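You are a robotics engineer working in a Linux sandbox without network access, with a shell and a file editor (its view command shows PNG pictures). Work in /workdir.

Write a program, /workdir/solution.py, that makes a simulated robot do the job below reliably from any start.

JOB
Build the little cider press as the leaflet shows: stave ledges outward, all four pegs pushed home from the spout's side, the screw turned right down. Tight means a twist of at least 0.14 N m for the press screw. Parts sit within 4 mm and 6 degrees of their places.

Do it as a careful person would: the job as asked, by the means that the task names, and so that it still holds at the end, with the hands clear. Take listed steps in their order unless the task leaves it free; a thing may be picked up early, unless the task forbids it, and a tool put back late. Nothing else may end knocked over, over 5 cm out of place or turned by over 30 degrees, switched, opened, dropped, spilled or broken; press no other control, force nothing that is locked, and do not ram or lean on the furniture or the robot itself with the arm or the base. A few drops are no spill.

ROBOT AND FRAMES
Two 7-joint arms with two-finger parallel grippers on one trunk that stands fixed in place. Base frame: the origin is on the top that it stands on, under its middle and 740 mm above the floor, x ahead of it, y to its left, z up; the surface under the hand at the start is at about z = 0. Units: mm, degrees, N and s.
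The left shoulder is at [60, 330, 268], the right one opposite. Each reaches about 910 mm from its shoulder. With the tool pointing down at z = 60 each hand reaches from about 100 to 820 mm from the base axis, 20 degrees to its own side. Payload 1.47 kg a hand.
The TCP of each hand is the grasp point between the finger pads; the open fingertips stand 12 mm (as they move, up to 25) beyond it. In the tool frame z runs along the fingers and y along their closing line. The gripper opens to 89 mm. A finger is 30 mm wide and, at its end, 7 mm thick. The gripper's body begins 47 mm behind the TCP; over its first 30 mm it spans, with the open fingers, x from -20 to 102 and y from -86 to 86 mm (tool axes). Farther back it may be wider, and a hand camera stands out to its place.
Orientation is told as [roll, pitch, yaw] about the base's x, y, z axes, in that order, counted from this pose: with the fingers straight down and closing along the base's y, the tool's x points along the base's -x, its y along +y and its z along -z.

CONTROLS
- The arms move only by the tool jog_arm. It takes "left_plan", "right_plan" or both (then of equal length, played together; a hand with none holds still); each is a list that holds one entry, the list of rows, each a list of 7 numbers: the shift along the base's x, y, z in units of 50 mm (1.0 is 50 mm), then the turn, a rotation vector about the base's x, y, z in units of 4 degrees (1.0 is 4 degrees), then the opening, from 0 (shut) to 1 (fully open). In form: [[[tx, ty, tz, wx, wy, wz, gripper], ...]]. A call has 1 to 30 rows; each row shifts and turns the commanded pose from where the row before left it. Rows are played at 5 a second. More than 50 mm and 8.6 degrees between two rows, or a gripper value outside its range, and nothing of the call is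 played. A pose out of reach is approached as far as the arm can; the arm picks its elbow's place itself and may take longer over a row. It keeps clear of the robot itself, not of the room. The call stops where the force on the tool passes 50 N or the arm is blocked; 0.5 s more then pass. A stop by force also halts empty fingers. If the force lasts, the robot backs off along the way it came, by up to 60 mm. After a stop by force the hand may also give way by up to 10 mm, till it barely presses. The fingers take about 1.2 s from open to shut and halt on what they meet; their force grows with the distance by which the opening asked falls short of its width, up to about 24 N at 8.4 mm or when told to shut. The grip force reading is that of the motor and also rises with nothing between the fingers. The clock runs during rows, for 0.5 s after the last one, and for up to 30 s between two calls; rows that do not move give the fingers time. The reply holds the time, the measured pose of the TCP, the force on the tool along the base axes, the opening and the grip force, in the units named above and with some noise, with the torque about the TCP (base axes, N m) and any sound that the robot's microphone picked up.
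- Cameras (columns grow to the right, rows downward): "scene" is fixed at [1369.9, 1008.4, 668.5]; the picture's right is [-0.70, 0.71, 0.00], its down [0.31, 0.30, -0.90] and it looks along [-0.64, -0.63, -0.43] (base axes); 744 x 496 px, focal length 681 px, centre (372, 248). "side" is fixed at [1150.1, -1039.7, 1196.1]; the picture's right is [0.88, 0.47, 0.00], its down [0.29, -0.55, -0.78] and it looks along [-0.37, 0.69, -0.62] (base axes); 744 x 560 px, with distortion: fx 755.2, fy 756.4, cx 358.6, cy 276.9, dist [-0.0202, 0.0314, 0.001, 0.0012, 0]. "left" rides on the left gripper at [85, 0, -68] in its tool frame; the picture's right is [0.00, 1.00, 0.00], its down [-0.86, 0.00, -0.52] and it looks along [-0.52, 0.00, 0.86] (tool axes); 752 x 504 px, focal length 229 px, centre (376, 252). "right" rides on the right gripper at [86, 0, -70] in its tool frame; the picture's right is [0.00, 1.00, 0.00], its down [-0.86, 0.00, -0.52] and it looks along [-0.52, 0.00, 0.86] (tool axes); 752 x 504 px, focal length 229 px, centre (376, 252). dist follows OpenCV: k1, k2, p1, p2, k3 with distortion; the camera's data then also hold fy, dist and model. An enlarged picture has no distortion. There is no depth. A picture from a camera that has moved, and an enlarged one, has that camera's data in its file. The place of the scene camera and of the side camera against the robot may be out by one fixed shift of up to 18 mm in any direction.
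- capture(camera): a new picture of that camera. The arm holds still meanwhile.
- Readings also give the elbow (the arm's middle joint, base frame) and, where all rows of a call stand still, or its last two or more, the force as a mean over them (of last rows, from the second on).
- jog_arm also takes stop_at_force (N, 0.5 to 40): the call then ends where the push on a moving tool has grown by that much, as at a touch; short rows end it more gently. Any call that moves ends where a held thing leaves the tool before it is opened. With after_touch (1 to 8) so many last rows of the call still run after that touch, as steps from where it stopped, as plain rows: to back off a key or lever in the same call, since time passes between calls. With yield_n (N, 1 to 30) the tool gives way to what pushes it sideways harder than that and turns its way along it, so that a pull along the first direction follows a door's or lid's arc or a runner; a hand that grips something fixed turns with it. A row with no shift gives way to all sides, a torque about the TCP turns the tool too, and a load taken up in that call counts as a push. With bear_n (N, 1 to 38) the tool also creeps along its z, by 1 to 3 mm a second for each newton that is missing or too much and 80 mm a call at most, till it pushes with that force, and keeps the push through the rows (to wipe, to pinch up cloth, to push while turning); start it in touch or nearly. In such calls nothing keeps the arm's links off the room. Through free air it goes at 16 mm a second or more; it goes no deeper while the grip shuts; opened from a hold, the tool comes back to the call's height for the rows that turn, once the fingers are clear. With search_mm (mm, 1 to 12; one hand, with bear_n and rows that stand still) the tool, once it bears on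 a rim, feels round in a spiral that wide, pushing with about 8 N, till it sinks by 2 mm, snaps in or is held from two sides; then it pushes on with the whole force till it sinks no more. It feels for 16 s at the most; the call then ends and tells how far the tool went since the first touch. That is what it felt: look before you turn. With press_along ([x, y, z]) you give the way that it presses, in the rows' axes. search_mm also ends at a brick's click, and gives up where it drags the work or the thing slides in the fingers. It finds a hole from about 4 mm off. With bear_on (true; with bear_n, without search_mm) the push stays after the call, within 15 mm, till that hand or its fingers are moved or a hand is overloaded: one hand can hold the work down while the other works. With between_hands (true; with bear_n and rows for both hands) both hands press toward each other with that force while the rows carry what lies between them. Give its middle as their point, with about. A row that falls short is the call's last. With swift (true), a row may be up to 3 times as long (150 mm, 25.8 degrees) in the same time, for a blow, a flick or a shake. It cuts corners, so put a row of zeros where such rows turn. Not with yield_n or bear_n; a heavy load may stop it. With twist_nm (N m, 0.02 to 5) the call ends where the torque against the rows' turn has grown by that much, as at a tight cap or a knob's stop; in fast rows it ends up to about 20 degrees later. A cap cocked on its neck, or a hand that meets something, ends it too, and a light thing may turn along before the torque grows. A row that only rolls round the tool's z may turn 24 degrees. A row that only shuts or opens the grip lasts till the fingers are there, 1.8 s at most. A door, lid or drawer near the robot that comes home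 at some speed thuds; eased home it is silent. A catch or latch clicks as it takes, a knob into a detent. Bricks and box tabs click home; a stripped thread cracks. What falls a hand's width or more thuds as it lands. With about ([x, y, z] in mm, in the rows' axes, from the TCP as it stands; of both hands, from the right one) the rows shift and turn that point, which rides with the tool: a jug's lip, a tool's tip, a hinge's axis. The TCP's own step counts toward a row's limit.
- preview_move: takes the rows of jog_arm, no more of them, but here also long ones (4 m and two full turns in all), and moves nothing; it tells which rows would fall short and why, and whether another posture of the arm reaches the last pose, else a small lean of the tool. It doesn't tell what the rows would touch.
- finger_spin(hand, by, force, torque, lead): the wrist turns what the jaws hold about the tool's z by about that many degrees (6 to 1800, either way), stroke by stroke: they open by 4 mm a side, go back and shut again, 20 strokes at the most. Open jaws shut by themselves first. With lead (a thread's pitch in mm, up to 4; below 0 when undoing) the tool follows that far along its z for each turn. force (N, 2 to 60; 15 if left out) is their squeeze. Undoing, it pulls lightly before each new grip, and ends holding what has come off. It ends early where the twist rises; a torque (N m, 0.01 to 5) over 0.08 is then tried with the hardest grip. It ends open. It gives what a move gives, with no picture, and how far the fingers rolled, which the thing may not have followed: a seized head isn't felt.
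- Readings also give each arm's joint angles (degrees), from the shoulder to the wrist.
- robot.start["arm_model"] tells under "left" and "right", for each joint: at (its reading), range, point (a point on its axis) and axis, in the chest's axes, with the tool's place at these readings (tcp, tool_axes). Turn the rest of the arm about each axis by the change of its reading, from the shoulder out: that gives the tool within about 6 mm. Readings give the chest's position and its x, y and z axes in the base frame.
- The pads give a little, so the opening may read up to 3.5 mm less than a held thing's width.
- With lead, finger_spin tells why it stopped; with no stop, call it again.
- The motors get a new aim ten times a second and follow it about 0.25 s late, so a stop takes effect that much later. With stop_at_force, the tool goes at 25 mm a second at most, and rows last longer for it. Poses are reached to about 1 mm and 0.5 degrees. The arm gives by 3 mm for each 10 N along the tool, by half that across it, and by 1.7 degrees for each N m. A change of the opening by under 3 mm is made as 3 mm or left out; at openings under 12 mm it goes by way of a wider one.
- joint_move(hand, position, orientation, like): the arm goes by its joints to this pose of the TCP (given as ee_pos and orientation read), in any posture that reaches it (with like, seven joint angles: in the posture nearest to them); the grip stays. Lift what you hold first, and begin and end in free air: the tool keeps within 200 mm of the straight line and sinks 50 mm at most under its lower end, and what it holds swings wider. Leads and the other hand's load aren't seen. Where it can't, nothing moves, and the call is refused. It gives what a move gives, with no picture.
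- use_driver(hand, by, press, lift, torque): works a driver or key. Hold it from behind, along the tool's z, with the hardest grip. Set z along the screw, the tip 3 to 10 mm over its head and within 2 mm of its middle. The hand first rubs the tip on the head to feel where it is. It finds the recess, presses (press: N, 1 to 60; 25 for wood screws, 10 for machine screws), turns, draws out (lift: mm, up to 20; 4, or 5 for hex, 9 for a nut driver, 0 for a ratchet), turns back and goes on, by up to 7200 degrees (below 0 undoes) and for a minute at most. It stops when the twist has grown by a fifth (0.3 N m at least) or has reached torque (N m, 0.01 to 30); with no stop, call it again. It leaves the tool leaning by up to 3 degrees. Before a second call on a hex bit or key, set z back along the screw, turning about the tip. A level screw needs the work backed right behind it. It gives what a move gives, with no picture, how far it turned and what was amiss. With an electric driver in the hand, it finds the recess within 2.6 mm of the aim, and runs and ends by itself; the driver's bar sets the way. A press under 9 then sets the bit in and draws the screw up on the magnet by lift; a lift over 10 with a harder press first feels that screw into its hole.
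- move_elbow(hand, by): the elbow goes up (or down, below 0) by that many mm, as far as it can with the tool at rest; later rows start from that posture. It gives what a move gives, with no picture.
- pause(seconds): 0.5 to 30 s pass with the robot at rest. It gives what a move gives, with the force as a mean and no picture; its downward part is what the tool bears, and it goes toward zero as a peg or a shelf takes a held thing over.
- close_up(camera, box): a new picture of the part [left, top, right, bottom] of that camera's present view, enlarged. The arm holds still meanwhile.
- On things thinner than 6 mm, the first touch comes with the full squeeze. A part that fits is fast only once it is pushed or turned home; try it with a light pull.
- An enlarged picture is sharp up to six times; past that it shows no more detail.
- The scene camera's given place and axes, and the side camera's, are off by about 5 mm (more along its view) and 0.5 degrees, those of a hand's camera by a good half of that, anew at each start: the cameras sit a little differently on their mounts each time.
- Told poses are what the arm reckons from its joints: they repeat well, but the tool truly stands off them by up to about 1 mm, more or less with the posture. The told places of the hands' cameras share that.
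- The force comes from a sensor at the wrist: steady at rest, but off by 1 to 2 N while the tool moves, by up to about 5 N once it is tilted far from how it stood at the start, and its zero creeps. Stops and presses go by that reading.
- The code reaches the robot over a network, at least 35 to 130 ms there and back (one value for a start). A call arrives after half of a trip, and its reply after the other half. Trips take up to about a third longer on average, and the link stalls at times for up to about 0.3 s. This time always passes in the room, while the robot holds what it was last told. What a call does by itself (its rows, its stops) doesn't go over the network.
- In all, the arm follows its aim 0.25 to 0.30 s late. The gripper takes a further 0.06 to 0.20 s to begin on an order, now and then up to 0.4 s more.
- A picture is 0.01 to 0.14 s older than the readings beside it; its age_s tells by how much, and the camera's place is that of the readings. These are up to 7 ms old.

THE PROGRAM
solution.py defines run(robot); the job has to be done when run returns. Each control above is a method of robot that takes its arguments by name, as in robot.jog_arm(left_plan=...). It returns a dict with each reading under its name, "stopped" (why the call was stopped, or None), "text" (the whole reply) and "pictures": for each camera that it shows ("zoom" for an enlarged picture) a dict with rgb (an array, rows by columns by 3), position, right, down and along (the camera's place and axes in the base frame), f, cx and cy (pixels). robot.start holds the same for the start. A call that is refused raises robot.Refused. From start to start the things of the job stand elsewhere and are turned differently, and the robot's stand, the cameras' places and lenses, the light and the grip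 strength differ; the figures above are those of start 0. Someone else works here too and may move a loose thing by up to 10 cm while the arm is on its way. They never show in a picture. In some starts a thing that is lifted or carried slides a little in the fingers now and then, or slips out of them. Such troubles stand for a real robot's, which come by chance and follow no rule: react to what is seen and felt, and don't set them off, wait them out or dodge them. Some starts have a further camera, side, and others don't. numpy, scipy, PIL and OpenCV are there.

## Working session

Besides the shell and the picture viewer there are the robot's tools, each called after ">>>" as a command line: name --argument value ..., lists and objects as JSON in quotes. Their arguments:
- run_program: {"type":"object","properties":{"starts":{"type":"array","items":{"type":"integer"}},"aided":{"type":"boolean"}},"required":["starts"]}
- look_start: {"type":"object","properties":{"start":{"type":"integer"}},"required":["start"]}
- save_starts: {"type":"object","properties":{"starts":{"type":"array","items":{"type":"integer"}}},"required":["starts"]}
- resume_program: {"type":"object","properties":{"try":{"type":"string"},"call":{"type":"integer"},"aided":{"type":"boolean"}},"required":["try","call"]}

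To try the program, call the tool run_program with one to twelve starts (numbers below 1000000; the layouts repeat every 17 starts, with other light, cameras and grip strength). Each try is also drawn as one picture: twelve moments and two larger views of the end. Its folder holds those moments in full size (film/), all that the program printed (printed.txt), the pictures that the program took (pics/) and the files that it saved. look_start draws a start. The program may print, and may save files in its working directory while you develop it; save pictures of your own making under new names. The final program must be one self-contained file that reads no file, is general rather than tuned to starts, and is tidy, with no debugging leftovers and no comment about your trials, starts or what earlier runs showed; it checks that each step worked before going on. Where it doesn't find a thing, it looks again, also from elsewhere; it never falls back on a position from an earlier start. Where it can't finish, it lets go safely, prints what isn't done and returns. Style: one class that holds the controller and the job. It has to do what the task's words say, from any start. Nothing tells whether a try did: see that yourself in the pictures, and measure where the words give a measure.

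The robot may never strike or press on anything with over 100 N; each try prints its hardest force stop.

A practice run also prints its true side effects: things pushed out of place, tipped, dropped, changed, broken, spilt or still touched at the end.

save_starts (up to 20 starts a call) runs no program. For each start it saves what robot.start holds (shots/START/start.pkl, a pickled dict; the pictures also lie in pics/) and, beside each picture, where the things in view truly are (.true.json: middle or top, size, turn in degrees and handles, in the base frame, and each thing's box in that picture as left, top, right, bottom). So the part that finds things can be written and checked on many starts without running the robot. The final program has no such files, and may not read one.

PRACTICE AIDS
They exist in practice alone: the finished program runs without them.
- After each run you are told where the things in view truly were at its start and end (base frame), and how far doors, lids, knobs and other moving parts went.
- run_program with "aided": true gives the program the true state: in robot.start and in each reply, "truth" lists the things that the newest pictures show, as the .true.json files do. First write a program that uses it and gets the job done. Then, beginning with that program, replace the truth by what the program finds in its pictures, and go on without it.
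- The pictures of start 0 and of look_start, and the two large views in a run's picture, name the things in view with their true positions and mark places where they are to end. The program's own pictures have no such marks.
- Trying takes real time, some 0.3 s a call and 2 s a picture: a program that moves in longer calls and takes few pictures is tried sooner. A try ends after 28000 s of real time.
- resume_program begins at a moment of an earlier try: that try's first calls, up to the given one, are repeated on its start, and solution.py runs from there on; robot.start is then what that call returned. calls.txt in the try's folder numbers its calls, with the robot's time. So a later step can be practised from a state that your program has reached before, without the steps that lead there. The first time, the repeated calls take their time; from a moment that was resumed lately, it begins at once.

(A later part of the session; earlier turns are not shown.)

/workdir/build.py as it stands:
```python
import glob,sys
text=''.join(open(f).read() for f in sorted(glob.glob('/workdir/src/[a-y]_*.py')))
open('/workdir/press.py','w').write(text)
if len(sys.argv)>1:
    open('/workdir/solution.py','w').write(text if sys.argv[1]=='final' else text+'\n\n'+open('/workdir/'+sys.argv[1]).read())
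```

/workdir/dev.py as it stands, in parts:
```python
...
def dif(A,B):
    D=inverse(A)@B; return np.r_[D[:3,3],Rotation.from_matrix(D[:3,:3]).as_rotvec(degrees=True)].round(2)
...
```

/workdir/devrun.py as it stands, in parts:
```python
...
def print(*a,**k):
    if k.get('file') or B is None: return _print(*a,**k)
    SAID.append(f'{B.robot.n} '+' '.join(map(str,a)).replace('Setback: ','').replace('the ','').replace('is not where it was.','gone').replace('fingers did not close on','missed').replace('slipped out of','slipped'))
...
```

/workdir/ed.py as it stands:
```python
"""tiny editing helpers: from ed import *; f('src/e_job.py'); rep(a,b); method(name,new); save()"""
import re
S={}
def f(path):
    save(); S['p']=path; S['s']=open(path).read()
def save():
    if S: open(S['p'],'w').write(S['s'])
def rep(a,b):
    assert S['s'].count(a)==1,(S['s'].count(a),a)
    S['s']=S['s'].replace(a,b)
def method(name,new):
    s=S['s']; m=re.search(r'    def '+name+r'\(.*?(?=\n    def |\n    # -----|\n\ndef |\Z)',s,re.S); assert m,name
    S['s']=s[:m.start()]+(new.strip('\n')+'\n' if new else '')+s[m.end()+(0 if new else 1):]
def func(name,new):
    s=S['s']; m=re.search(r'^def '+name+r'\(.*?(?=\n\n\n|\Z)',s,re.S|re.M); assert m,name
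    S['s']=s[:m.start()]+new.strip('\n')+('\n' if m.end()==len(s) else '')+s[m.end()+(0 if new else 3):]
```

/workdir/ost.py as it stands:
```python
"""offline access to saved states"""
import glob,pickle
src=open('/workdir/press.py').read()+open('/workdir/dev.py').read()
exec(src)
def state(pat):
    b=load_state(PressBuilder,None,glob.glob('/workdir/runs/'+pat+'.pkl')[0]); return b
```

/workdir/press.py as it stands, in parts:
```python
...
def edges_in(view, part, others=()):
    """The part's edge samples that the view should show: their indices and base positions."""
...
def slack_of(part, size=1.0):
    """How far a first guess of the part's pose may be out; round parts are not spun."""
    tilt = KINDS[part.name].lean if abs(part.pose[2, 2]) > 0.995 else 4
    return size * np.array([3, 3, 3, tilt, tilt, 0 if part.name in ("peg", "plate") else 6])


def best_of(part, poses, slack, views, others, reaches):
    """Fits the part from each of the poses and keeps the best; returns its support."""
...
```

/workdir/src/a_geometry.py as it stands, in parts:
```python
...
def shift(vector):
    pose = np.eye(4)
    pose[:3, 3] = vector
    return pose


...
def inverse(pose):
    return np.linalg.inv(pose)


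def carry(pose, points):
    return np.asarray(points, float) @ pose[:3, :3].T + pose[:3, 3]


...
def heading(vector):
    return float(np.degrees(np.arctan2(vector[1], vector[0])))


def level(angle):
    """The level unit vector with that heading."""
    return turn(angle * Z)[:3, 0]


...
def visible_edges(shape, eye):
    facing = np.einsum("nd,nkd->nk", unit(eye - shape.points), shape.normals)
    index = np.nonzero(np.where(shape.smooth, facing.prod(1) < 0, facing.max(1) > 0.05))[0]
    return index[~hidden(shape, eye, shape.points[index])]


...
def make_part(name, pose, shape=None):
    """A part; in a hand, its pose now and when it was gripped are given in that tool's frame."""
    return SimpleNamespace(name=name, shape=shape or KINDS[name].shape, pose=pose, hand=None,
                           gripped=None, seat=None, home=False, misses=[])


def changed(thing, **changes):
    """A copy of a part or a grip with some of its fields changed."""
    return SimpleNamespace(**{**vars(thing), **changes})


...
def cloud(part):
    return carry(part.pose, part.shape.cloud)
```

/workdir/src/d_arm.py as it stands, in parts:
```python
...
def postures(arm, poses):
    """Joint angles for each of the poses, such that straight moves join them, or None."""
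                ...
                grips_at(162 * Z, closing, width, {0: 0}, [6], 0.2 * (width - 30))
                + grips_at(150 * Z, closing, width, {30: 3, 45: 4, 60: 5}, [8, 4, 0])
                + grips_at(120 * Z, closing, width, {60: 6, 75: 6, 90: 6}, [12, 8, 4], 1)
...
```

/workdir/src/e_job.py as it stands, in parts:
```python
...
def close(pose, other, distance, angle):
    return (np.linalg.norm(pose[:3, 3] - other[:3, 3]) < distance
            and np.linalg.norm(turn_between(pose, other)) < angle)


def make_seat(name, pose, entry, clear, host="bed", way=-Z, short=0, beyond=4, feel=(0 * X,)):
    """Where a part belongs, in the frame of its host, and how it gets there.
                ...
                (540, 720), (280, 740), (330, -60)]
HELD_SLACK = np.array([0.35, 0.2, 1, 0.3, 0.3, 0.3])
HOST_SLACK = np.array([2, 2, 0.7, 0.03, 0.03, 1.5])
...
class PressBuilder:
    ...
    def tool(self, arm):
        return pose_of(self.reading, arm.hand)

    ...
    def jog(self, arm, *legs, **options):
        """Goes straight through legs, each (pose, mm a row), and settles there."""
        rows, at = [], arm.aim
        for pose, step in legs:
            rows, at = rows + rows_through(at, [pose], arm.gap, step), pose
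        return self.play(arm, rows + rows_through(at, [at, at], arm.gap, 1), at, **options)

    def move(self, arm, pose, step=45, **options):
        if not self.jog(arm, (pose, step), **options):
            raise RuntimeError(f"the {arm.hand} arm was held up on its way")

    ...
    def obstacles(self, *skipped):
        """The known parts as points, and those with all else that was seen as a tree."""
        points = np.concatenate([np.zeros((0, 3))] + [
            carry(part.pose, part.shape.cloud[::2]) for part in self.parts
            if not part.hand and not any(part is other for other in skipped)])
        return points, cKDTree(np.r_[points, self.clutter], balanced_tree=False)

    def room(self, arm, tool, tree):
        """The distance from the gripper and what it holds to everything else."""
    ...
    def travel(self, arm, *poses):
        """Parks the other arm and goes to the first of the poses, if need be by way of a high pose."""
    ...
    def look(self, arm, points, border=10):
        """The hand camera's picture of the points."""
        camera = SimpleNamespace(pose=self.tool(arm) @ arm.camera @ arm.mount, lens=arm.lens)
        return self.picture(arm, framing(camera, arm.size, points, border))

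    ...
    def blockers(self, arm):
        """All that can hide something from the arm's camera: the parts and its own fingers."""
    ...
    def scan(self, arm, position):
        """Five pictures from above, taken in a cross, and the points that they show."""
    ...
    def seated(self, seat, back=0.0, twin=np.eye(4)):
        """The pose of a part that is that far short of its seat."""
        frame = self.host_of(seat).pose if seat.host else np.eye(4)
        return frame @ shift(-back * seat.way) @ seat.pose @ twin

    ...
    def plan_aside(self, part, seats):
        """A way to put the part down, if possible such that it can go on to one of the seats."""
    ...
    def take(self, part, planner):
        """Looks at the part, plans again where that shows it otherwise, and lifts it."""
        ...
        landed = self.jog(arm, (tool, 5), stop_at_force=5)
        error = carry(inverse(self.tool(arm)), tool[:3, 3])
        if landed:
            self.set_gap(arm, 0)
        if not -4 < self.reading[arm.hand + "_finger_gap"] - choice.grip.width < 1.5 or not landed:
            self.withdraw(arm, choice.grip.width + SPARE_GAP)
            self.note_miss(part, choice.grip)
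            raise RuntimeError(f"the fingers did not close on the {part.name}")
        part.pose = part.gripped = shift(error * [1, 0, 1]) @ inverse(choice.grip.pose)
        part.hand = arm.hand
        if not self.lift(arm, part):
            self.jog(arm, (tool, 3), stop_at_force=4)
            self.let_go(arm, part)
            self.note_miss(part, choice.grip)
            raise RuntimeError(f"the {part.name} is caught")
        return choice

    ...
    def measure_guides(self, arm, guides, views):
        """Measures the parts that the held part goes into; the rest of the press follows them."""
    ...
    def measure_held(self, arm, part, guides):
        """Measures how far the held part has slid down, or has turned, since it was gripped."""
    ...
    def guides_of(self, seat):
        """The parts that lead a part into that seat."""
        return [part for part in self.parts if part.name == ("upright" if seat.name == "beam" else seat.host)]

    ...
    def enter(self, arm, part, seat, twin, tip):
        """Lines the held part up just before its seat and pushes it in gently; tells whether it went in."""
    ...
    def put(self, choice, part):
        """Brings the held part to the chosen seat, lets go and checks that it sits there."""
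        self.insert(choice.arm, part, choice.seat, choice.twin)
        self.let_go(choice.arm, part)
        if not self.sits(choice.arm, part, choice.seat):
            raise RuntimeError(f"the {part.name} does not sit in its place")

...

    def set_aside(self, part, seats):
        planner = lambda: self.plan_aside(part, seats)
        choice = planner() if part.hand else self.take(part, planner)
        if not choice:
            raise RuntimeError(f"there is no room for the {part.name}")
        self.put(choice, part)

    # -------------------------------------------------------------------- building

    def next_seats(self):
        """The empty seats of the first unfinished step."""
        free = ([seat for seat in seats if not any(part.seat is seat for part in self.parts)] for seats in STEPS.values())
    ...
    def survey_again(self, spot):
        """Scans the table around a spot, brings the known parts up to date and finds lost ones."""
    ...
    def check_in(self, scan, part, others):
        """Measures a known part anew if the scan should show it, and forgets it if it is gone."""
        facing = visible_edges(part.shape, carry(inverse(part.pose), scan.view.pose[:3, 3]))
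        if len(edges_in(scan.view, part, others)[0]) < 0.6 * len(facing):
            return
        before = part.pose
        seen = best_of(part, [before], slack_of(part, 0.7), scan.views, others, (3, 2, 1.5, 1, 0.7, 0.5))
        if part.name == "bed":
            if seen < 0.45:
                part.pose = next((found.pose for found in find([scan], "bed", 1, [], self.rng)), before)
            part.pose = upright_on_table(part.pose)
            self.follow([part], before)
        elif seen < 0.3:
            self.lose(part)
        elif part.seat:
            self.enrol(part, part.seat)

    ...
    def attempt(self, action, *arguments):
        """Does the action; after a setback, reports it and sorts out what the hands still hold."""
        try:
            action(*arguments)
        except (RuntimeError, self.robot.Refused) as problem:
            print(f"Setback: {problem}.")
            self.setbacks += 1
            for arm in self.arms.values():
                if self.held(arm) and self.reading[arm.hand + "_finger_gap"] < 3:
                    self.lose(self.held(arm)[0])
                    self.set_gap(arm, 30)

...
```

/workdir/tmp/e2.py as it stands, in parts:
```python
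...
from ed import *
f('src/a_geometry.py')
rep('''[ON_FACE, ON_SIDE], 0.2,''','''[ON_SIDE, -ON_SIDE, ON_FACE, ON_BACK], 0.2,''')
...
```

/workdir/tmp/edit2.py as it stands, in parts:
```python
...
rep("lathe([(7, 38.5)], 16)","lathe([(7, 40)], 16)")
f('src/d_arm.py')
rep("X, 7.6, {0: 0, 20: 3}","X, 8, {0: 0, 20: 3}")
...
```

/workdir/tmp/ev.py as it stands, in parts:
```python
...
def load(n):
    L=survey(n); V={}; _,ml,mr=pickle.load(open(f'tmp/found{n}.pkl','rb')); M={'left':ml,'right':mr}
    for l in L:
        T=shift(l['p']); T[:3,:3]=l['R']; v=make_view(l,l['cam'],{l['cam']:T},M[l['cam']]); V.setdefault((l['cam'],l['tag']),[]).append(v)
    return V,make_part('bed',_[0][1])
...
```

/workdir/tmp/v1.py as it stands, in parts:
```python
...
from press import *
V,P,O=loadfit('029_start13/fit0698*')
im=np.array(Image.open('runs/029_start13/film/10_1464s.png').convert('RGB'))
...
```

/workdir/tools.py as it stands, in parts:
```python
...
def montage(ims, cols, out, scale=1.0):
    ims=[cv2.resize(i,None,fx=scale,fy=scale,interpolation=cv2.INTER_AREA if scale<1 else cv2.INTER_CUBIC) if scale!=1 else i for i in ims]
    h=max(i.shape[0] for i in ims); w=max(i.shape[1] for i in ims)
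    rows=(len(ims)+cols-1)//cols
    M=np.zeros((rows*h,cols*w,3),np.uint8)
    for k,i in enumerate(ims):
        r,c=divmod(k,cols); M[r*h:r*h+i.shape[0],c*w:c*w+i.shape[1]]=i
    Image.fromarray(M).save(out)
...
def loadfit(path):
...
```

```bash
cd /workdir && cat > tmp/e1.py <<'E'
import sys; sys.path.insert(0,'/workdir')
from ed import *
f('src/e_job.py')
method('insert','''
    def peek(self, arm, guides, tool, last):
        """A shift from the pose, often none, that lets the hand camera see enough of the guides."""
        tree, others, choices = self.obstacles()[1], self.blockers(arm), []
        across = self.parts[0].pose[:3, 1]
        across = heading(across * np.sign(across @ (arm.points[0] - tool[:3, 3])))
        ways = [110 * level(across + a) + z * Z for z in (10, 70) for a in (0, 180, 45, -45, 135, -135, 90, -90)]
        needed = min(self.room(arm, tool, tree) - 2, 10)
        for way in [0 * Z, *ways]:
            pose = shift(way) @ tool
            if (min(self.room(arm, shift(share * way) @ tool, tree) for share in np.linspace(0, 1, 6)) > needed
                    and postures(arm, [pose, tool, last])):
                view = SimpleNamespace(pose=pose @ arm.camera, lens=arm.lens, image=np.zeros(arm.size[::-1]),
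                                       tools={arm.hand: pose})
                choices.append((min([200] + [len(edges_in(view, guide, others)[0]) for guide in guides]), way))
                if choices[-1][0] == 200:
                    break
        return shift(max(choices, key=lambda choice: choice[0], default=(0, 0 * Z))[1])

    def insert(self, arm, part, seat, twin):
        """Brings the held part into its seat, looking at both before each try."""
        guides, place = self.guides_of(seat), lambda back: self.seated(seat, back, twin)
        holding = lambda back: place(back) @ inverse(part.pose)
        way, peek = place(0)[:3, 3] - place(1)[:3, 3], self.peek(arm, guides, holding(seat.clear), holding(seat.short))
        lead = carry(place(0), part.shape.cloud) @ way
        tip = part.shape.cloud[lead > lead.max() - 2].mean(0)
        self.travel(arm, peek @ holding(seat.clear), holding(seat.clear), holding(seat.short))
        for offset in seat.feel:
            views = [self.look(arm, carry(guide.pose, guide.shape.points)) for guide in guides]
            self.measure_guides(arm, guides, views)
            self.measure_held(arm, part, guides)
            if not close(arm.aim, holding(seat.clear), 3, 3):
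                self.move(arm, holding(seat.clear), 10)
            near = self.jog(arm, (holding(seat.entry + 6), 5), stop_at_force=4)
            if near:
                views.append(self.look(arm, carry(self.tool(arm) @ part.pose, part.shape.cloud), 25))
                self.measure_guides(arm, guides, views)
                if self.enter(arm, part, seat, twin @ shift(offset), tip):
                    return
            if not self.jog(arm, (shift(-10 * way) @ arm.aim, 3), (shift(-8 * way) @ holding(seat.clear), 8),
                            stop_at_force=9):
                return
            if not near and offset is not seat.feel[0]:
                break
            self.move(arm, peek @ holding(seat.clear), 20)
        arm.shunned.append(holding(seat.short))
        self.survey_again(place(0)[:3, 3])
        raise RuntimeError(f"the {part.name} did not go into its place")
''')
method('set_aside','''
    def set_aside(self, part, seats):
        """Puts the part on the bare table; one that finds no room there goes back to where it came from."""
        self.setbacks += 1
        planner = lambda: self.plan_aside(part, seats)
        choice = planner() if part.hand else self.take(part, planner)
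        if not choice:
            part.misses.append(inverse(part.gripped))
            choice = SimpleNamespace(arm=self.arms[part.hand], seat=part.source, twin=np.eye(4))
        self.put(choice, part)
''')
rep('''        part.pose = part.gripped = shift(error''','''        part.source = make_seat(part.name, part.pose, 0, 45, None)
        part.pose = part.gripped = shift(error''')
rep('''        before = part.pose
        seen = best_of(part, [before], slack_of(part, 0.7)''','''        before, trial = part.pose, changed(part)
        if part.seat and best_of(trial, [before], slack_of(part, 0.2), scan.views, [other for other in others if other is not part], (1.5, 1, 0.7)) > 0.35:
            return
        seen = best_of(part, [before], slack_of(part, 0.7)''')
rep('''            self.setbacks += 1
            for arm in self.arms.values():
''','''            self.setbacks += 1
            for arm in self.arms.values():
                arm.shunned = arm.shunned if self.setbacks % 6 else []
''')
f('src/a_geometry.py')
rep('''gripped=None, seat=None''','''gripped=None, source=None, seat=None''')
f('src/d_arm.py')
rep('''{30: 3, 45: 4, 60: 5}, [8, 4, 0])''','''{30: 4, 45: 4.5, 60: 5}, [8, 4, 0])''')
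save()
E
./p tmp/e1.py; ./p build.py; cat > tmp/ci.py <<'E'
import sys; sys.path.insert(0,'/workdir')
from tools import *
from ost import *
b=state('029_start13/state672')
V,P,O=loadfit('029_start13/fit0698*')
for p in b.parts:
    if p.seat:
        oth=[o for o in b.parts if o is not p]
        t=changed(p); s1=best_of(t,[p.pose],slack_of(p,.2),V,oth,(1.5,1,.7)); u=changed(p); s2=best_of(u,[p.pose],slack_of(p,.7),V,oth,(3,2,1.5,1,.7,.5))
        facing = visible_edges(p.shape, carry(inverse(p.pose), V[0].pose[:3, 3]))
        print(p.name,round(len(edges_in(V[0],p,oth)[0])/len(facing),2),round(s1,2),dif(p.pose,t.pose),round(s2,2),dif(p.pose,u.pose))
E
./p tmp/ci.py; for i in 1 2 3 4 5 6; do echo "--- $i"; ./lx 029_start4 $i 4 1; done
```

```text
plate 0.78 0.35 [-0.62 -0.68 -0.14 -0.08 -0.17 -0.  ] 0.66 [-2.63 -0.93  0.16 -0.27 -0.13  0.  ]
stave 0.47 0.53 [ 0.48 -0.14  0.09  0.    0.01  2.22] 0.66 [ 0.95 -1.06  0.28  0.02  0.04 -0.79]
stave 0.54 0.6 [-0.26  0.55  0.01 -0.   -0.01  0.28] 0.67 [-0.64  2.28  0.13 -0.02  0.09 -0.  ]
stave 0.65 0.54 [-0.65  0.63 -0.33 -0.   -0.   -2.56] 0.58 [-0.98  1.05 -0.64 -0.01  0.   -2.83]
stave 0.77 0.63 [ 0.93  1.25 -0.24 -0.    0.01  0.47] 0.66 [ 1.2   1.37 -0.7   0.    0.09 -0.13]
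stave 0.69 0.76 [-1.28 -1.17 -0.09 -0.   -0.   -0.17] 0.77 [-1.78 -1.2   0.78 -0.03  0.01 -0.15]
stave 0.72 0.66 [ 0.4   2.04 -0.21  0.01  0.02  0.23] 0.69 [ 0.23  2.37 -0.18  0.08  0.18 -0.03]
stave 0.72 0.63 [-0.17 -1.42 -0.24 -0.   -0.    0.1 ] 0.69 [-1.13 -2.11  1.65 -0.01 -0.   -0.27]
stave 0.73 0.47 [ 0.42  0.16 -0.45  0.    0.    0.87] 0.63 [ 1.53 -0.77 -0.14 -0.02  0.01  0.17]
stave 0.64 0.42 [0.54 0.02 0.23 0.   0.   1.22] 0.51 [ 0.08 -1.31  1.46 -0.04 -0.02  3.19]
hoop 0.85 0.44 [ 0.18 -0.09 -0.13 -0.01  0.    0.13] 0.43 [ 0.12 -0.17 -0.46  0.52  0.11 -0.2 ]
upright 1.0 0.65 [-1.22  0.4   0.01 -0.05 -0.04 -0.58] 0.66 [-1.16  0.06  0.11 -0.17 -0.1  -0.56]
stave 0.66 0.68 [-1.34  0.17 -0.26 -0.   -0.   -0.41] 0.69 [-1.76  0.35  0.35 -0.02  0.03 -0.67]
--- 1
fit inspect upright [-0.03 0.36 -0.16 0.08 0.05 -0.55] s0.70/0.66
put upright left cost 9.0 ([389.0,760.0,14.7],[90.0,0.0,90.0])
no swing left ([492.3,761.8,78.0],[-179.6,0.7,177.6]) ([490.0,760.0,67.4],[180.0,0.0,180.0])
no swing left ([494.6,761.1,77.9],[-180.0,0.5,177.8]) ([490.0,760.0,67.4],[180.0,0.0,180.0])
EXC there is no free way for the left arm
tate 390 ['hoop']
--- 2
EXC there is no free way for the left arm
tate 390 ['hoop']
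aside upright
put upright left cost 0.0 ([621.0,760.0,14.7],[-90.0,0.0,90.0])
EXC the left arm was held up on its way
tate 391 ['hoop']
--- 3
aside upright
put upright left cost 0.0 ([621.0,760.0,14.7],[-90.0,0.0,90.0])
no swing left ([522.2,762.6,78.8],[0.6,-0.7,-177.7]) ([520.0,760.0,67.4],[-0.0,0.0,180.0])
no swing left ([522.9,762.5,78.5],[0.6,-0.6,-177.7]) ([520.0,760.0,67.4],[-0.0,0.0,180.0])
EXC there is no free way for the left arm
tate 397 ['hoop']
--- 4
EXC there is no free way for the left arm
tate 397 ['hoop']
aside upright
put upright left cost 2.6 ([119.0,730.0,14.7],[90.0,0.0,90.0])
EXC the left arm was held up on its way
tate 398 ['hoop']
--- 5
sits True short 0.3
tate 434 ['hoop']
inspect upright ([119.6,730.3,15.5],[89.7,0.2,90.1]) left grip ([0.0,14.4,164.4],[90.0,45.0,180.0]) 36
fit inspect upright [ 0.59 -0.63 5.76 -0.38 -0.22 0.39] s0.36/0.38
EXC the upright is not where it was
tate 439 ['hoop']
--- 6
sits True short 0.8
tate 593 ['upright']
inspect peg ([671.6,399.0,10.0],[-110.3,83.8,-180.0]) left grip ([-19.1,-0.0,-15.5],[0.0,90.0,0.0]) 16
fit inspect peg [ 1.7 -0.59 0.82 -0.46 -1.69 0. ] s0.70/0.68
EXC the fingers did not close on the peg
tate 602 ['upright']
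```

```bash
cd /workdir && ./lg 029_start4 378 440 260 | grep -v "fit guide" | head -75
```

```text
379 l 634.9 [475.4,518.3,103.0] [-17.7,-11.8,-139.3] F [0.29,-0.35,0.92] T [0.09,-0.01,-0.02] g 43.7 
# fit inspect upright [-0.03 0.36 -0.16 0.08 0.05 -0.55] s0.70/0.66
381 l 636.4 [474.0,518.6,98.0] [-18.2,-11.7,-139.1] F [0.14,-0.54,1.06] T [0.08,-0.06,-0.02] g 43.7 
382 l 639.2 [458.4,523.8,57.1] [-18.2,-11.7,-139.2] F [0.18,-0.44,1.19] T [0.08,-0.04,-0.01] g 43.7 
383 l 641.0 [458.4,523.8,57.1] [-18.2,-11.7,-139.2] F [0.36,-0.51,1.42] T [0.07,-0.03,0.0] g 35.9 
384 l 644.2 [458.1,523.4,102.5] [-18.2,-11.7,-139.2] F [-0.03,-0.55,-0.44] T [0.08,-0.09,-0.03] g 35.9 
# put upright left cost 9.0 ([389.0,760.0,14.7],[90.0,0.0,90.0])
385 l 646.2 [458.2,523.9,180.5] [-18.2,-11.7,-139.2] F [-0.12,-0.58,0.27] T [0.09,-0.02,-0.02] g 35.9 
386 joint l 649.2 [490.3,760.4,179.9] [0.0,0.0,-0.1] F [-0.1,-1.1,-0.7] T [0.17,-0.02,0.01] g 35.9 
387 l 651.4 [492.3,761.8,78.0] [2.4,-0.7,0.4] F [-4.73,-6.66,14.09] T [1.27,-0.14,0.31] g 35.9 
# no swing left ([492.3,761.8,78.0],[-179.6,0.7,177.6]) ([490.0,760.0,67.4],[180.0,0.0,180.0])
388 joint l 655.0 [342.8,612.4,477.5] [-0.2,0.1,-135.0] F [0.0,-0.6,-0.6] T [0.1,-0.01,0.01] g 35.9 
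389 l 656.2 [342.8,612.4,477.8] [-0.2,0.2,-134.9] F [0.12,-0.53,-0.72] T [0.12,0.02,0.0] g 35.9 
390 joint l 659.7 [494.6,761.1,77.9] [2.2,-0.5,0.0] F [0.2,-4.1,12.3] T [0.99,0.05,0.01] g 35.9 
# no swing left ([494.6,761.1,77.9],[-180.0,0.5,177.8]) ([490.0,760.0,67.4],[180.0,0.0,180.0])
# EXC there is no free way for the left arm
#state 390 ['hoop']
# aside upright
# put upright left cost 0.0 ([621.0,760.0,14.7],[-90.0,0.0,90.0])
391 l 671.9 [489.9,759.7,109.5] [0.0,0.1,0.0] F [-0.32,-0.79,-0.23] T [0.08,0.04,0.01] g 35.9 
# EXC the left arm was held up on its way
#state 391 ['hoop']
# aside upright
# put upright left cost 0.0 ([621.0,760.0,14.7],[-90.0,0.0,90.0])
392 l 683.6 [490.3,760.1,119.5] [0.0,0.1,0.0] F [-0.07,-0.69,-0.53] T [0.11,0.01,0.0] g 35.9 
393 joint l 687.9 [520.0,759.7,120.6] [0.0,0.0,-179.9] F [0.1,-0.6,-0.5] T [0.1,-0.03,0.01] g 35.9 
394 l 689.5 [522.2,762.6,78.8] [-2.3,0.7,-179.4] F [-4.22,-5.97,13.84] T [1.2,-0.09,0.27] g 35.9 
# no swing left ([522.2,762.6,78.8],[0.6,-0.7,-177.7]) ([520.0,760.0,67.4],[-0.0,0.0,180.0])
395 joint l 691.4 [352.2,603.1,477.7] [0.2,0.1,-137.1] F [0.3,0.0,-0.5] T [0.05,0.02,0.0] g 35.9 
396 l 692.6 [352.5,603.2,478.3] [0.2,0.1,-137.1] F [0.03,-0.5,-0.7] T [0.16,-0.02,0.0] g 35.9 
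397 joint l 694.5 [522.9,762.5,78.5] [-2.3,0.6,-179.4] F [-3.6,-3.5,15.1] T [1.07,-0.13,0.27] g 35.9 
# no swing left ([522.9,762.5,78.5],[0.6,-0.6,-177.7]) ([520.0,760.0,67.4],[-0.0,0.0,180.0])
# EXC there is no free way for the left arm
#state 397 ['hoop']
# aside upright
# put upright left cost 2.6 ([119.0,730.0,14.7],[90.0,0.0,90.0])
398 l 700.0 [519.8,759.5,138.7] [0.2,0.1,-180.0] F [-0.14,-0.72,-0.22] T [0.08,-0.01,0.0] g 35.9 
# EXC the left arm was held up on its way
#state 398 ['hoop']
# aside upright
# put upright left cost 2.6 ([119.0,730.0,14.7],[90.0,0.0,90.0])
399 l 705.3 [520.1,759.7,150.4] [0.1,0.2,-180.0] F [-0.11,-0.47,-0.6] T [0.1,-0.02,0.0] g 35.9 
400 joint l 709.1 [219.9,729.4,149.7] [0.1,0.1,-0.2] F [0.3,-0.6,-0.4] T [0.11,0.09,0.0] g 35.9 
401 l 711.1 [220.0,729.5,67.5] [0.1,-0.1,0.1] F [0.13,-0.42,-0.82] T [0.1,0.05,0.0] g 35.9 
# fit held upright [ 1.76 0. 3.46 -0.29 16.16 -0.57] s0.37 19s
403 l 717.8 [216.7,730.6,71.2] [-0.1,-16.3,-0.5] F [-0.05,-0.5,-0.98] T [0.09,0.0,0.02] g 35.9 
404 l 720.2 [216.8,729.6,36.7] [-0.1,-16.3,-0.5] F [-0.12,-0.41,-0.87] T [0.1,0.03,0.02] g 35.9 
406 l 721.5 [216.7,729.7,35.2] [-0.1,-16.2,-0.5] F [0.2,-0.2,0.4] T [0.07,0.07,0.02] g 35.9 ["row 3: F
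407 l 722.8 [216.5,729.6,35.0] [-0.2,-16.2,-0.4] F [0.1,-0.7,1.6] T [0.07,0.15,0.03] g 35.9 ["row 3: F
# enter True [-0.74 4.25 -0.33 -0.04 0.15 0.01]
408 l 724.4 [216.5,729.7,35.0] [-0.2,-16.2,-0.4] F [-0.11,-0.54,0.75] T [0.12,0.03,0.03] g 45.2 
409 l 726.4 [202.3,729.6,82.8] [-0.2,-16.2,-0.4] F [-0.04,-0.71,0.57] T [0.07,0.04,0.01] g 45.2 
# fit sits upright [ 1.01 -3.44 0.96 0.11 -0.47 -0.17] s0.35
# sits True short [ 0.28 0.81 0.63 0.07 -0.32 -0.15]
#state 410 ['hoop']
# inspect plate ([468.6,455.7,10.8],[157.1,-0.0,0.0]) left grip ([0.0,0.0,98.8],[0.0,0.0,180.0]) 30
411 joint l 731.8 [542.0,473.6,184.5] [0.0,0.2,-23.0] F [0.0,-0.1,0.6] T [0.03,0.0,0.0] g 45.2 
412 l 733.2 [541.8,473.8,184.4] [0.0,0.2,-23.0] F [-0.13,-0.23,0.63] T [0.02,0.01,0.0] g 38.5 
414 l 735.1 [468.3,455.9,159.4] [0.0,0.1,-23.0] F [0.01,-0.54,0.69] T [0.07,0.04,0.0] g 38.5 
# fit inspect plate [ 0.14 -0.05 -0.19 -0.07 0. 0. ] s0.69/0.70
416 l 736.5 [468.1,455.5,154.4] [0.0,0.2,-23.0] F [0.19,-0.42,0.47] T [0.09,0.01,0.0] g 38.5 
417 l 739.6 [468.6,455.8,109.7] [0.0,0.2,-23.0] F [0.1,-0.36,0.62] T [0.07,0.02,0.01] g 38.5 
418 l 741.4 [468.6,455.7,109.7] [0.0,0.2,-23.0] F [0.06,-0.52,0.78] T [0.11,0.03,0.01] g 29.1 
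419 l 744.6 [468.5,455.8,154.7] [0.0,0.2,-23.0] F [0.09,-0.57,-0.64] T [0.11,0.03,0.0] g 29.1 
# put plate left cost 0.1 [11]
420 l 747.2 [468.0,456.2,269.6] [0.0,0.2,-23.0] F [-0.35,-0.73,-0.22] T [0.06,0.03,0.0] g 29.1 
421 joint l 748.9 [451.4,197.8,272.5] [0.0,0.0,-95.1] F [0.2,-0.6,-0.8] T [0.11,0.03,0.01] g 29.1 
422 l 750.1 [451.6,198.3,272.3] [0.0,0.0,-95.0] F [0.16,-0.81,-0.77] T [0.15,0.0,0.0] g 29.1 
# fit held plate [-0.17 0.29 -0.42 -0.07 -0.3 -0.01] s0.64/0.61 3s
426 l 752.7 [451.5,198.4,255.5] [-0.2,0.3,-94.9] F [0.1,-0.48,-0.68] T [0.17,0.02,0.01] g 29.1 
428 l 754.4 [451.6,198.0,251.8] [-0.3,0.4,-95.0] F [0.1,-0.74,-0.53] T [0.14,0.01,0.01] g 29.1 
429 l 761.0 [451.5,198.6,167.8] [-0.2,0.4,-95.0] F [0.1,-0.6,0.0] T [0.11,0.04,0.0] g 29.1 
430 l 762.4 [451.5,198.6,167.7] [-0.2,0.3,-95.0] F [0.1,-0.4,0.8] T [0.04,-0.02,0.0] g 29.1 ["row 4: F
# enter True [0.05 0.05 0.84 0.15 0.06 0.07]
431 l 763.8 [451.6,198.6,167.7] [-0.2,0.3,-95.0] F [0.1,-0.56,0.53] T [0.13,0.01,0.01] g 38.5 
```

```bash
cd /workdir && cat map.py; ./p map.py 029_start4/state390; ./p -c "
from tools import *
a=np.array(Image.open('shots/4/pics/000_scene.png').convert('RGB')); b=np.array(Image.open('tmp/m1.png').convert('RGB'))
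montage([a,cv2.resize(b,None,fx=496/b.shape[0],fy=496/b.shape[0])],2,'tmp/m2.png')"
```

```text
from ost import *
import sys
ims=[]
for st in sys.argv[1:]:
    b=state(st); im=np.full((420,700,3),255,np.uint8)
    def px(P): return np.int32(np.c_[(P[:,1]+550)/2,(P[:,0]+40)/2])
    def dots(P,col):
        u=px(P); ok=(u>=0).all(1)&(u<[700,420]).all(1); im[u[ok,1],u[ok,0]]=col if np.ndim(col)==1 else col[ok]
    dots(b.table,np.array([200,200,200]))
    C=b.clutter[np.argsort(b.clutter[:,2])]; dots(C,cv2.applyColorMap(np.uint8(np.clip(C[:,2],0,255))[:,None],cv2.COLORMAP_TURBO)[:,0])
    for p in b.parts:
        if not p.hand: dots(carry(p.pose,p.shape.points),np.array([255,0,255]))
    for a in b.arms.values(): cv2.circle(im,tuple(px(a.points[:1])[0].tolist()),32,(0,0,0))
    for x in range(0,800,100): cv2.putText(im,str(x),(0,(x+40)//2),0,.35,0)
    for y in range(-500,900,100): cv2.putText(im,str(y),((y+550)//2,10),0,.35,0)
    ims.append(im)
while len(ims)%2: ims.append(ims[0]*0)
cv2.imwrite('tmp/m1.png',np.vstack([np.hstack(ims[i:i+2]) for i in range(0,len(ims),2)]))
```

View /workdir/tmp/m2.png

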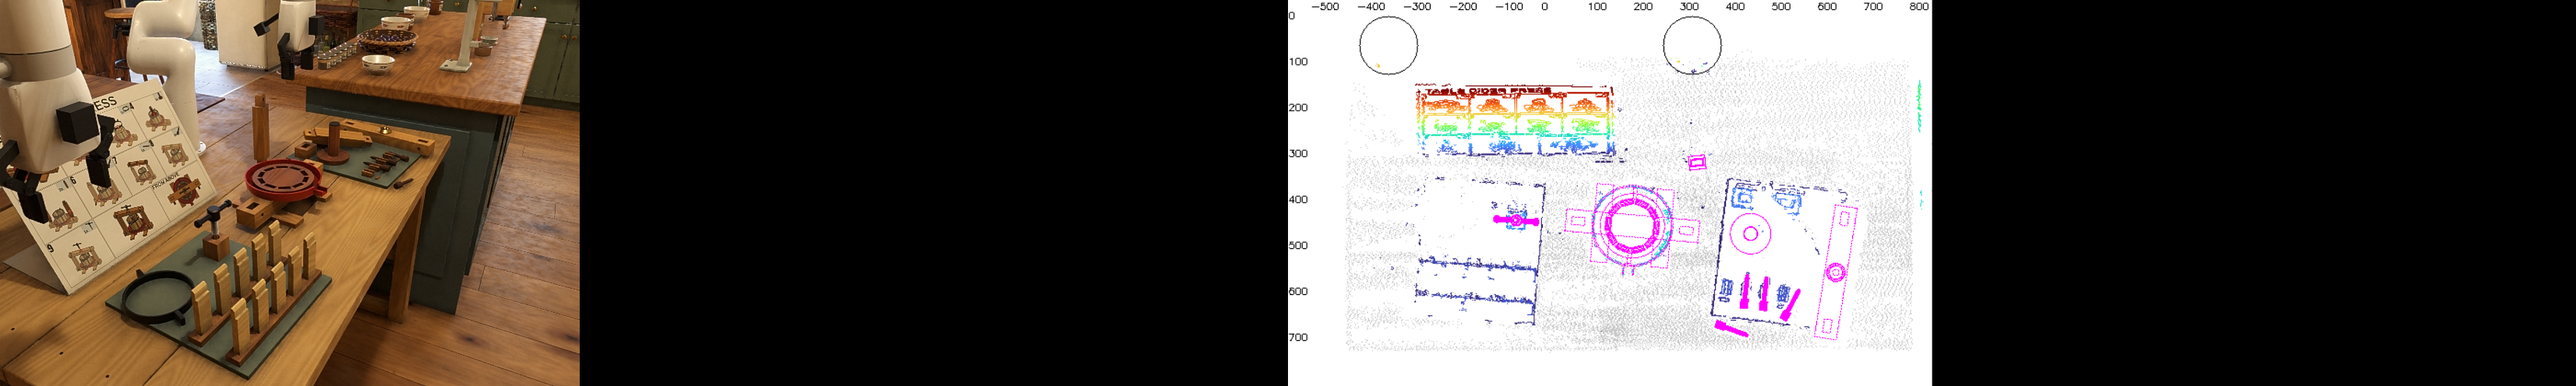

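```bash
cd /workdir && ./p -c "
from tools import *
montage([np.array(Image.open(f'shots/{n}/pics/000_scene.png').convert('RGB')) for n in range(17)],5,'tmp/m2.png',.5)"; cat > tmp/cl.py <<'E'
import sys; sys.path.insert(0,'/workdir')
from ost import *
import re
for d in sorted(glob.glob('runs/02[679]_*')):
    S=sorted(glob.glob(d+'/state*.pkl'),key=lambda s:int(re.findall(r'\d+',s)[-1]))
    st=[pickle.load(open(s,'rb')) for s in S[:3]]; st=[s for s in st if len(s['table'])][0]
    C,T=st['clutter'],st['table']
    o=C[(C[:,2]>50)&((C[:,1]>720)|(C[:,1]<-380)|(C[:,0]>730))&(C[:,0]>140)]
    print(d[5:],'table x',np.percentile(T[:,0],[.1,99.9]).round(),'y',np.percentile(T[:,1],[.1,99.9]).round(),'outside',len(o),np.percentile(o,[5,95],axis=0).T.round().tolist() if len(o)>20 else '')
E
./p tmp/cl.py
```

```text
026_start0 table x [ 92. 720.] y [-423.  866.] outside 427 [[153.0, 425.0], [815.0, 822.0], [86.0, 111.0]]
026_start1 table x [ 96. 723.] y [-424.  867.] outside 223 [[152.0, 247.0], [818.0, 828.0], [80.0, 102.0]]
026_start2 table x [ 95. 722.] y [-423.  868.] outside 123 [[148.0, 225.0], [817.0, 825.0], [80.0, 102.0]]
026_start5 table x [ 90. 721.] y [-423.  869.] outside 573 [[150.0, 426.0], [817.0, 826.0], [81.0, 114.0]]
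027_start11 table x [ 97. 724.] y [-423.  870.] outside 370 [[154.0, 401.0], [814.0, 825.0], [81.0, 114.0]]
027_start12 table x [ 94. 722.] y [-424.  866.] outside 362 [[147.0, 396.0], [816.0, 826.0], [79.0, 108.0]]
027_start13 table x [ 96. 724.] y [-423.  867.] outside 405 [[149.0, 398.0], [817.0, 826.0], [81.0, 107.0]]
027_start15 table x [ 95. 722.] y [-424.  867.] outside 330 [[150.0, 411.0], [815.0, 826.0], [82.0, 110.0]]
027_start16 table x [ 93. 722.] y [-422.  853.] outside 158 [[146.0, 215.0], [810.0, 823.0], [88.0, 108.0]]
027_start3 table x [ 93. 723.] y [-424.  869.] outside 94 [[148.0, 214.0], [818.0, 826.0], [85.0, 100.0]]
027_start4 table x [ 89. 722.] y [-422.  870.] outside 223 [[147.0, 373.0], [820.0, 828.0], [80.0, 105.0]]
027_start6 table x [ 95. 721.] y [-423.  867.] outside 123 [[154.0, 227.0], [818.0, 825.0], [81.0, 101.0]]
027_start8 table x [ 94. 723.] y [-422.  870.] outside 161 [[149.0, 220.0], [820.0, 828.0], [81.0, 101.0]]
027_start9 table x [ 93. 722.] y [-422.  863.] outside 161 [[153.0, 237.0], [816.0, 824.0], [83.0, 108.0]]
029_start10 table x [ 87. 721.] y [-424.  866.] outside 347 [[149.0, 392.0], [817.0, 826.0], [78.0, 104.0]]
029_start11 table x [ 16. 723.] y [-424.  869.] outside 342 [[153.0, 403.0], [818.0, 828.0], [80.0, 107.0]]
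029_start13 table x [ 20. 724.] y [-422.  868.] outside 401 [[148.0, 402.0], [818.0, 828.0], [79.0, 107.0]]
029_start14 table x [ 23. 723.] y [-424.  866.] outside 411 [[156.0, 425.0], [814.0, 825.0], [85.0, 111.0]]
029_start15 table x [ 78. 721.] y [-425.  867.] outside 347 [[153.0, 405.0], [819.0, 829.0], [77.0, 105.0]]
029_start4 table x [ 89. 722.] y [-423.  869.] outside 225 [[147.0, 393.0], [820.0, 826.0], [79.0, 106.0]]
029_start6 table x [ 93. 721.] y [-424.  867.] outside 188 [[146.0, 233.0], [818.0, 824.0], [84.0, 105.0]]
029_start7 table x [ 90. 722.] y [-423.  867.] outside 261 [[145.0, 232.0], [819.0, 825.0], [83.0, 104.0]]
029_start8 table x [ 91. 721.] y [-423.  861.] outside 111 [[146.0, 218.0], [816.0, 826.0], [84.0, 102.0]]
029_start9 table x [ 89. 722.] y [-422.  863.] outside 159 [[151.0, 241.0], [816.0, 822.0], [86.0, 108.0]]
```

View /workdir/tmp/m2.png

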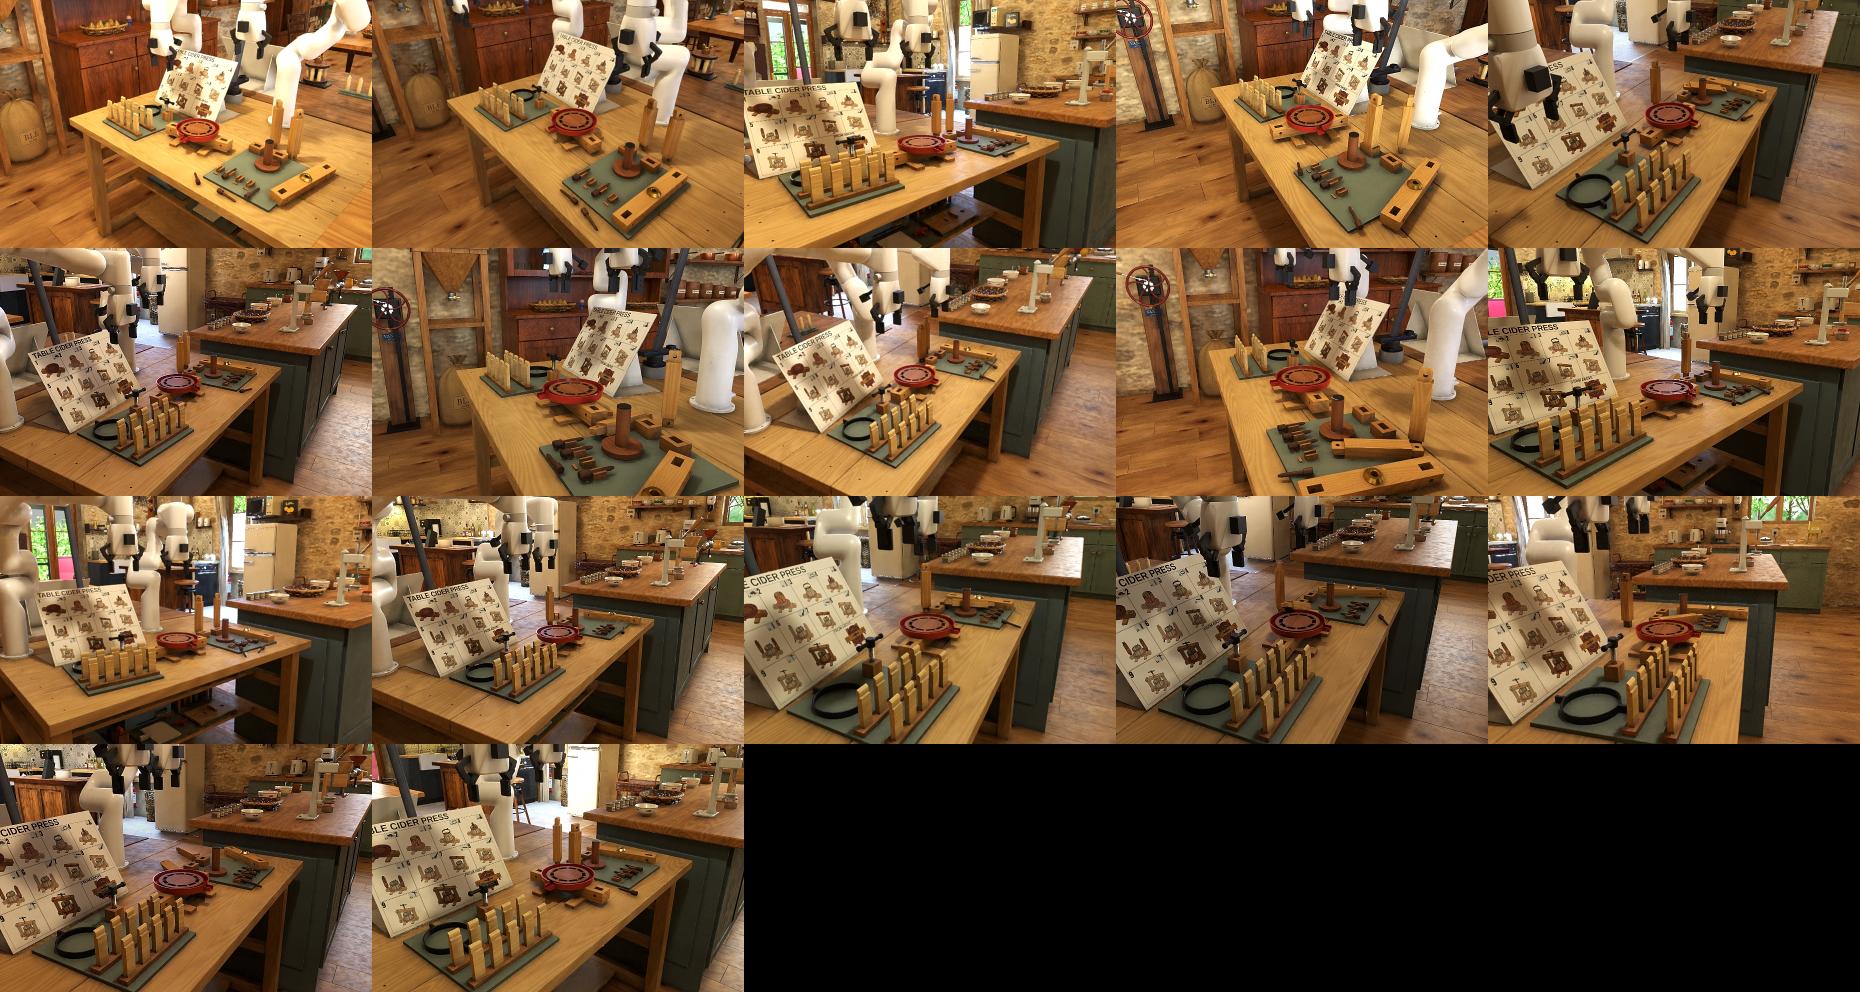

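```bash
cd /workdir && cat > tmp/e1.py <<'E'
import sys; sys.path.insert(0,'/workdir')
from ed import *
f('src/e_job.py')
rep('''HELD_SLACK =''','''# The lookouts do not cover the space beyond this wall of points, so the arms keep out of it.
FENCE = np.mgrid[60:820:12, 805:806, 12:250:12].reshape(3, -1).T
HELD_SLACK =''')
rep('''        """The known parts as points, and those with all else that was seen as a tree."""
        points = np.concatenate([np.zeros((0, 3))] + [''','''        """The known parts and the fence as points, and those with all else that was seen as a tree."""
        points = np.concatenate([FENCE] + [''')
save()
E
./p tmp/e1.py; ./p build.py; ./lg 029_start4 593 625 200 | grep -v "fit guide" | head -45; grep -h -B8 "EXC the fingers" runs/029_start10/log.txt | sed -e 's/, /,/g' | cut -c1-200 | head -12
```

```text
594 joint l 1043.6 [648.2,464.4,209.9] [0.2,6.0,69.7] F [0.0,-0.3,0.6] T [0.07,-0.01,0.01] g 56.7 
595 l 1046.6 [648.0,465.8,99.7] [0.0,6.1,69.7] F [0.29,-0.48,0.37] T [0.04,0.02,0.01] g 23.7 
597 l 1048.5 [668.6,391.2,80.5] [0.0,6.1,69.7] F [0.2,-0.66,0.58] T [0.14,0.0,0.0] g 23.7 
# fit inspect peg [ 1.7 -0.59 0.82 -0.46 -1.69 0. ] s0.70/0.68
599 l 1049.9 [668.8,389.7,73.6] [0.0,4.7,70.2] F [0.1,-0.37,0.63] T [0.07,-0.01,0.01] g 23.7 
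600 l 1052.5 [668.3,386.6,34.1] [0.1,4.8,70.2] F [-0.5,-0.4,1.1] T [0.09,-0.02,0.01] g 23.9 ["row 10: F
601 l 1053.8 [668.4,386.6,34.1] [0.0,4.7,70.2] F [-0.16,-0.41,0.78] T [0.07,-0.02,0.01] g 23.7 
602 l 1055.8 [669.9,390.1,84.0] [0.0,4.7,70.2] F [-0.1,-0.48,0.47] T [0.07,-0.02,0.01] g 23.7 
# EXC the fingers did not close on the peg
#state 602 ['upright']
# inspect peg ([611.0,442.7,22.8],[173.4,89.6,0.0]) left grip ([-19.1,-0.0,-15.5],[0.0,90.0,0.0]) 16
603 joint l 1059.0 [561.8,403.1,117.8] [0.1,-0.4,173.3] F [0.1,-0.3,0.4] T [0.06,0.0,0.01] g 23.7 
604 l 1060.2 [561.9,403.0,117.8] [0.0,-0.4,173.3] F [-0.07,-0.46,0.55] T [0.09,-0.01,0.01] g 23.7 
606 l 1062.1 [626.8,441.3,91.4] [0.1,-0.4,173.3] F [0.11,-0.45,0.43] T [0.06,-0.07,0.01] g 23.7 
# fit inspect peg [ 0.27 0.18 0.43 0.3 0.55 -0. ] s0.67/0.70
608 l 1063.5 [625.9,440.9,87.2] [-0.2,0.0,173.3] F [0.11,-0.26,0.62] T [0.04,0.02,0.02] g 23.7 
609 l 1066.3 [625.4,440.8,41.4] [-0.2,0.0,173.3] F [0.23,-0.29,0.32] T [0.05,0.0,0.01] g 23.7 
610 l 1067.9 [625.4,440.9,41.5] [0.0,0.2,173.0] F [0.13,-0.5,0.48] T [0.08,-0.02,0.01] g 15.6 
611 l 1071.2 [625.9,440.9,86.8] [0.0,0.2,173.0] F [0.08,-0.38,0.37] T [0.08,0.03,0.01] g 15.6 
# put peg left cost 0.0 [17]
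612 l 1074.1 [625.6,440.7,270.0] [0.0,0.2,173.0] F [-0.18,-0.55,0.66] T [0.08,0.01,0.01] g 15.6 
613 joint l 1076.5 [549.9,72.7,269.3] [0.0,0.0,174.9] F [0.1,0.1,0.6] T [0.0,0.0,0.01] g 15.6 
614 l 1078.6 [549.3,71.0,230.2] [-0.1,0.0,174.8] F [0.15,-0.44,0.26] T [0.04,0.01,0.01] g 15.1 
# fit held peg [-0.23 0.22 -0.49 -0.04 0.03 -0.24] s0.62/0.63 2s
618 l 1081.0 [539.9,73.4,229.9] [0.0,0.0,174.9] F [0.0,-0.51,0.49] T [0.12,-0.03,0.01] g 15.1 
620 l 1082.6 [537.0,73.6,229.9] [0.0,0.1,174.9] F [0.09,-0.38,0.5] T [0.07,0.02,0.01] g 15.1 
621 l 1087.2 [497.3,76.8,229.6] [0.0,0.0,174.9] F [0.4,-0.86,0.64] T [0.05,0.04,0.02] g 15.1 
# enter True [ 0.11 0.04 0.23 -0.16 0.03 0.1 ]
622 l 1088.8 [497.3,76.7,229.6] [0.0,0.0,174.9] F [0.32,-0.43,0.69] T [0.09,0.04,0.01] g 24.4 
623 l 1090.6 [496.9,76.6,279.7] [0.0,0.0,174.9] F [-0.05,-0.52,0.66] T [0.07,0.0,0.01] g 24.4 
# fit sits peg [ 1.4 -0.56 -0.07 0.1 -2.23 -0. ] s0.63/0.58
# sits True short 17.9
#state 625 ['upright']
462 joint l 800.8 [719.9,483.4,111.8] [-0.1,-10.7,-68.4] F [0.1,-0.1,-0.4] T [0.02,0.02,0.01] g 44.3 
463 jog_a l 802.4 [719.6,483.4,111.4] [-0.1,-10.6,-68.5] F [-0.07,-0.28,-0.37] T [0.02,0.02,0.01] g 23.6 
465 jog_a l 804.4 [657.5,517.4,75.9] [-0.1,-10.7,-68.5] F [-0.18,-0.12,-0.25] T [0.08,0.01,0.01] g 23.6 
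#  fit inspect peg [-2.18 -0.09  0.9   0.07  0.13 -0.  ] s0.68/0.72
467 jog_a l 805.9 [658.5,515.1,73.4] [-0.1,-10.7,-68.5] F [-0.01,-0.28,-0.19] T [0.06,0.03,-0.01] g 23.6 
468 jog_a l 808.6 [661.3,508.7,37.6] [-0.2,-10.6,-68.5] F [-0.2,-0.1,0.3] T [0.01,0.03,0.0] g 23.6 ["stopped in row 10 (left hand): the force on the tool changed by as much as was asked; the commanded
469 jog_a l 809.9 [661.2,508.7,37.6] [-0.1,-10.7,-68.5] F [0.01,-0.12,0.24] T [0.02,0.02,0.01] g 23.6 
470 jog_a l 812.0 [657.5,517.4,87.1] [-0.1,-10.7,-68.5] F [0.0,-0.36,-0.04] T [0.06,0.03,0.0] g 23.6 
# EXC the fingers did not close on the peg
```

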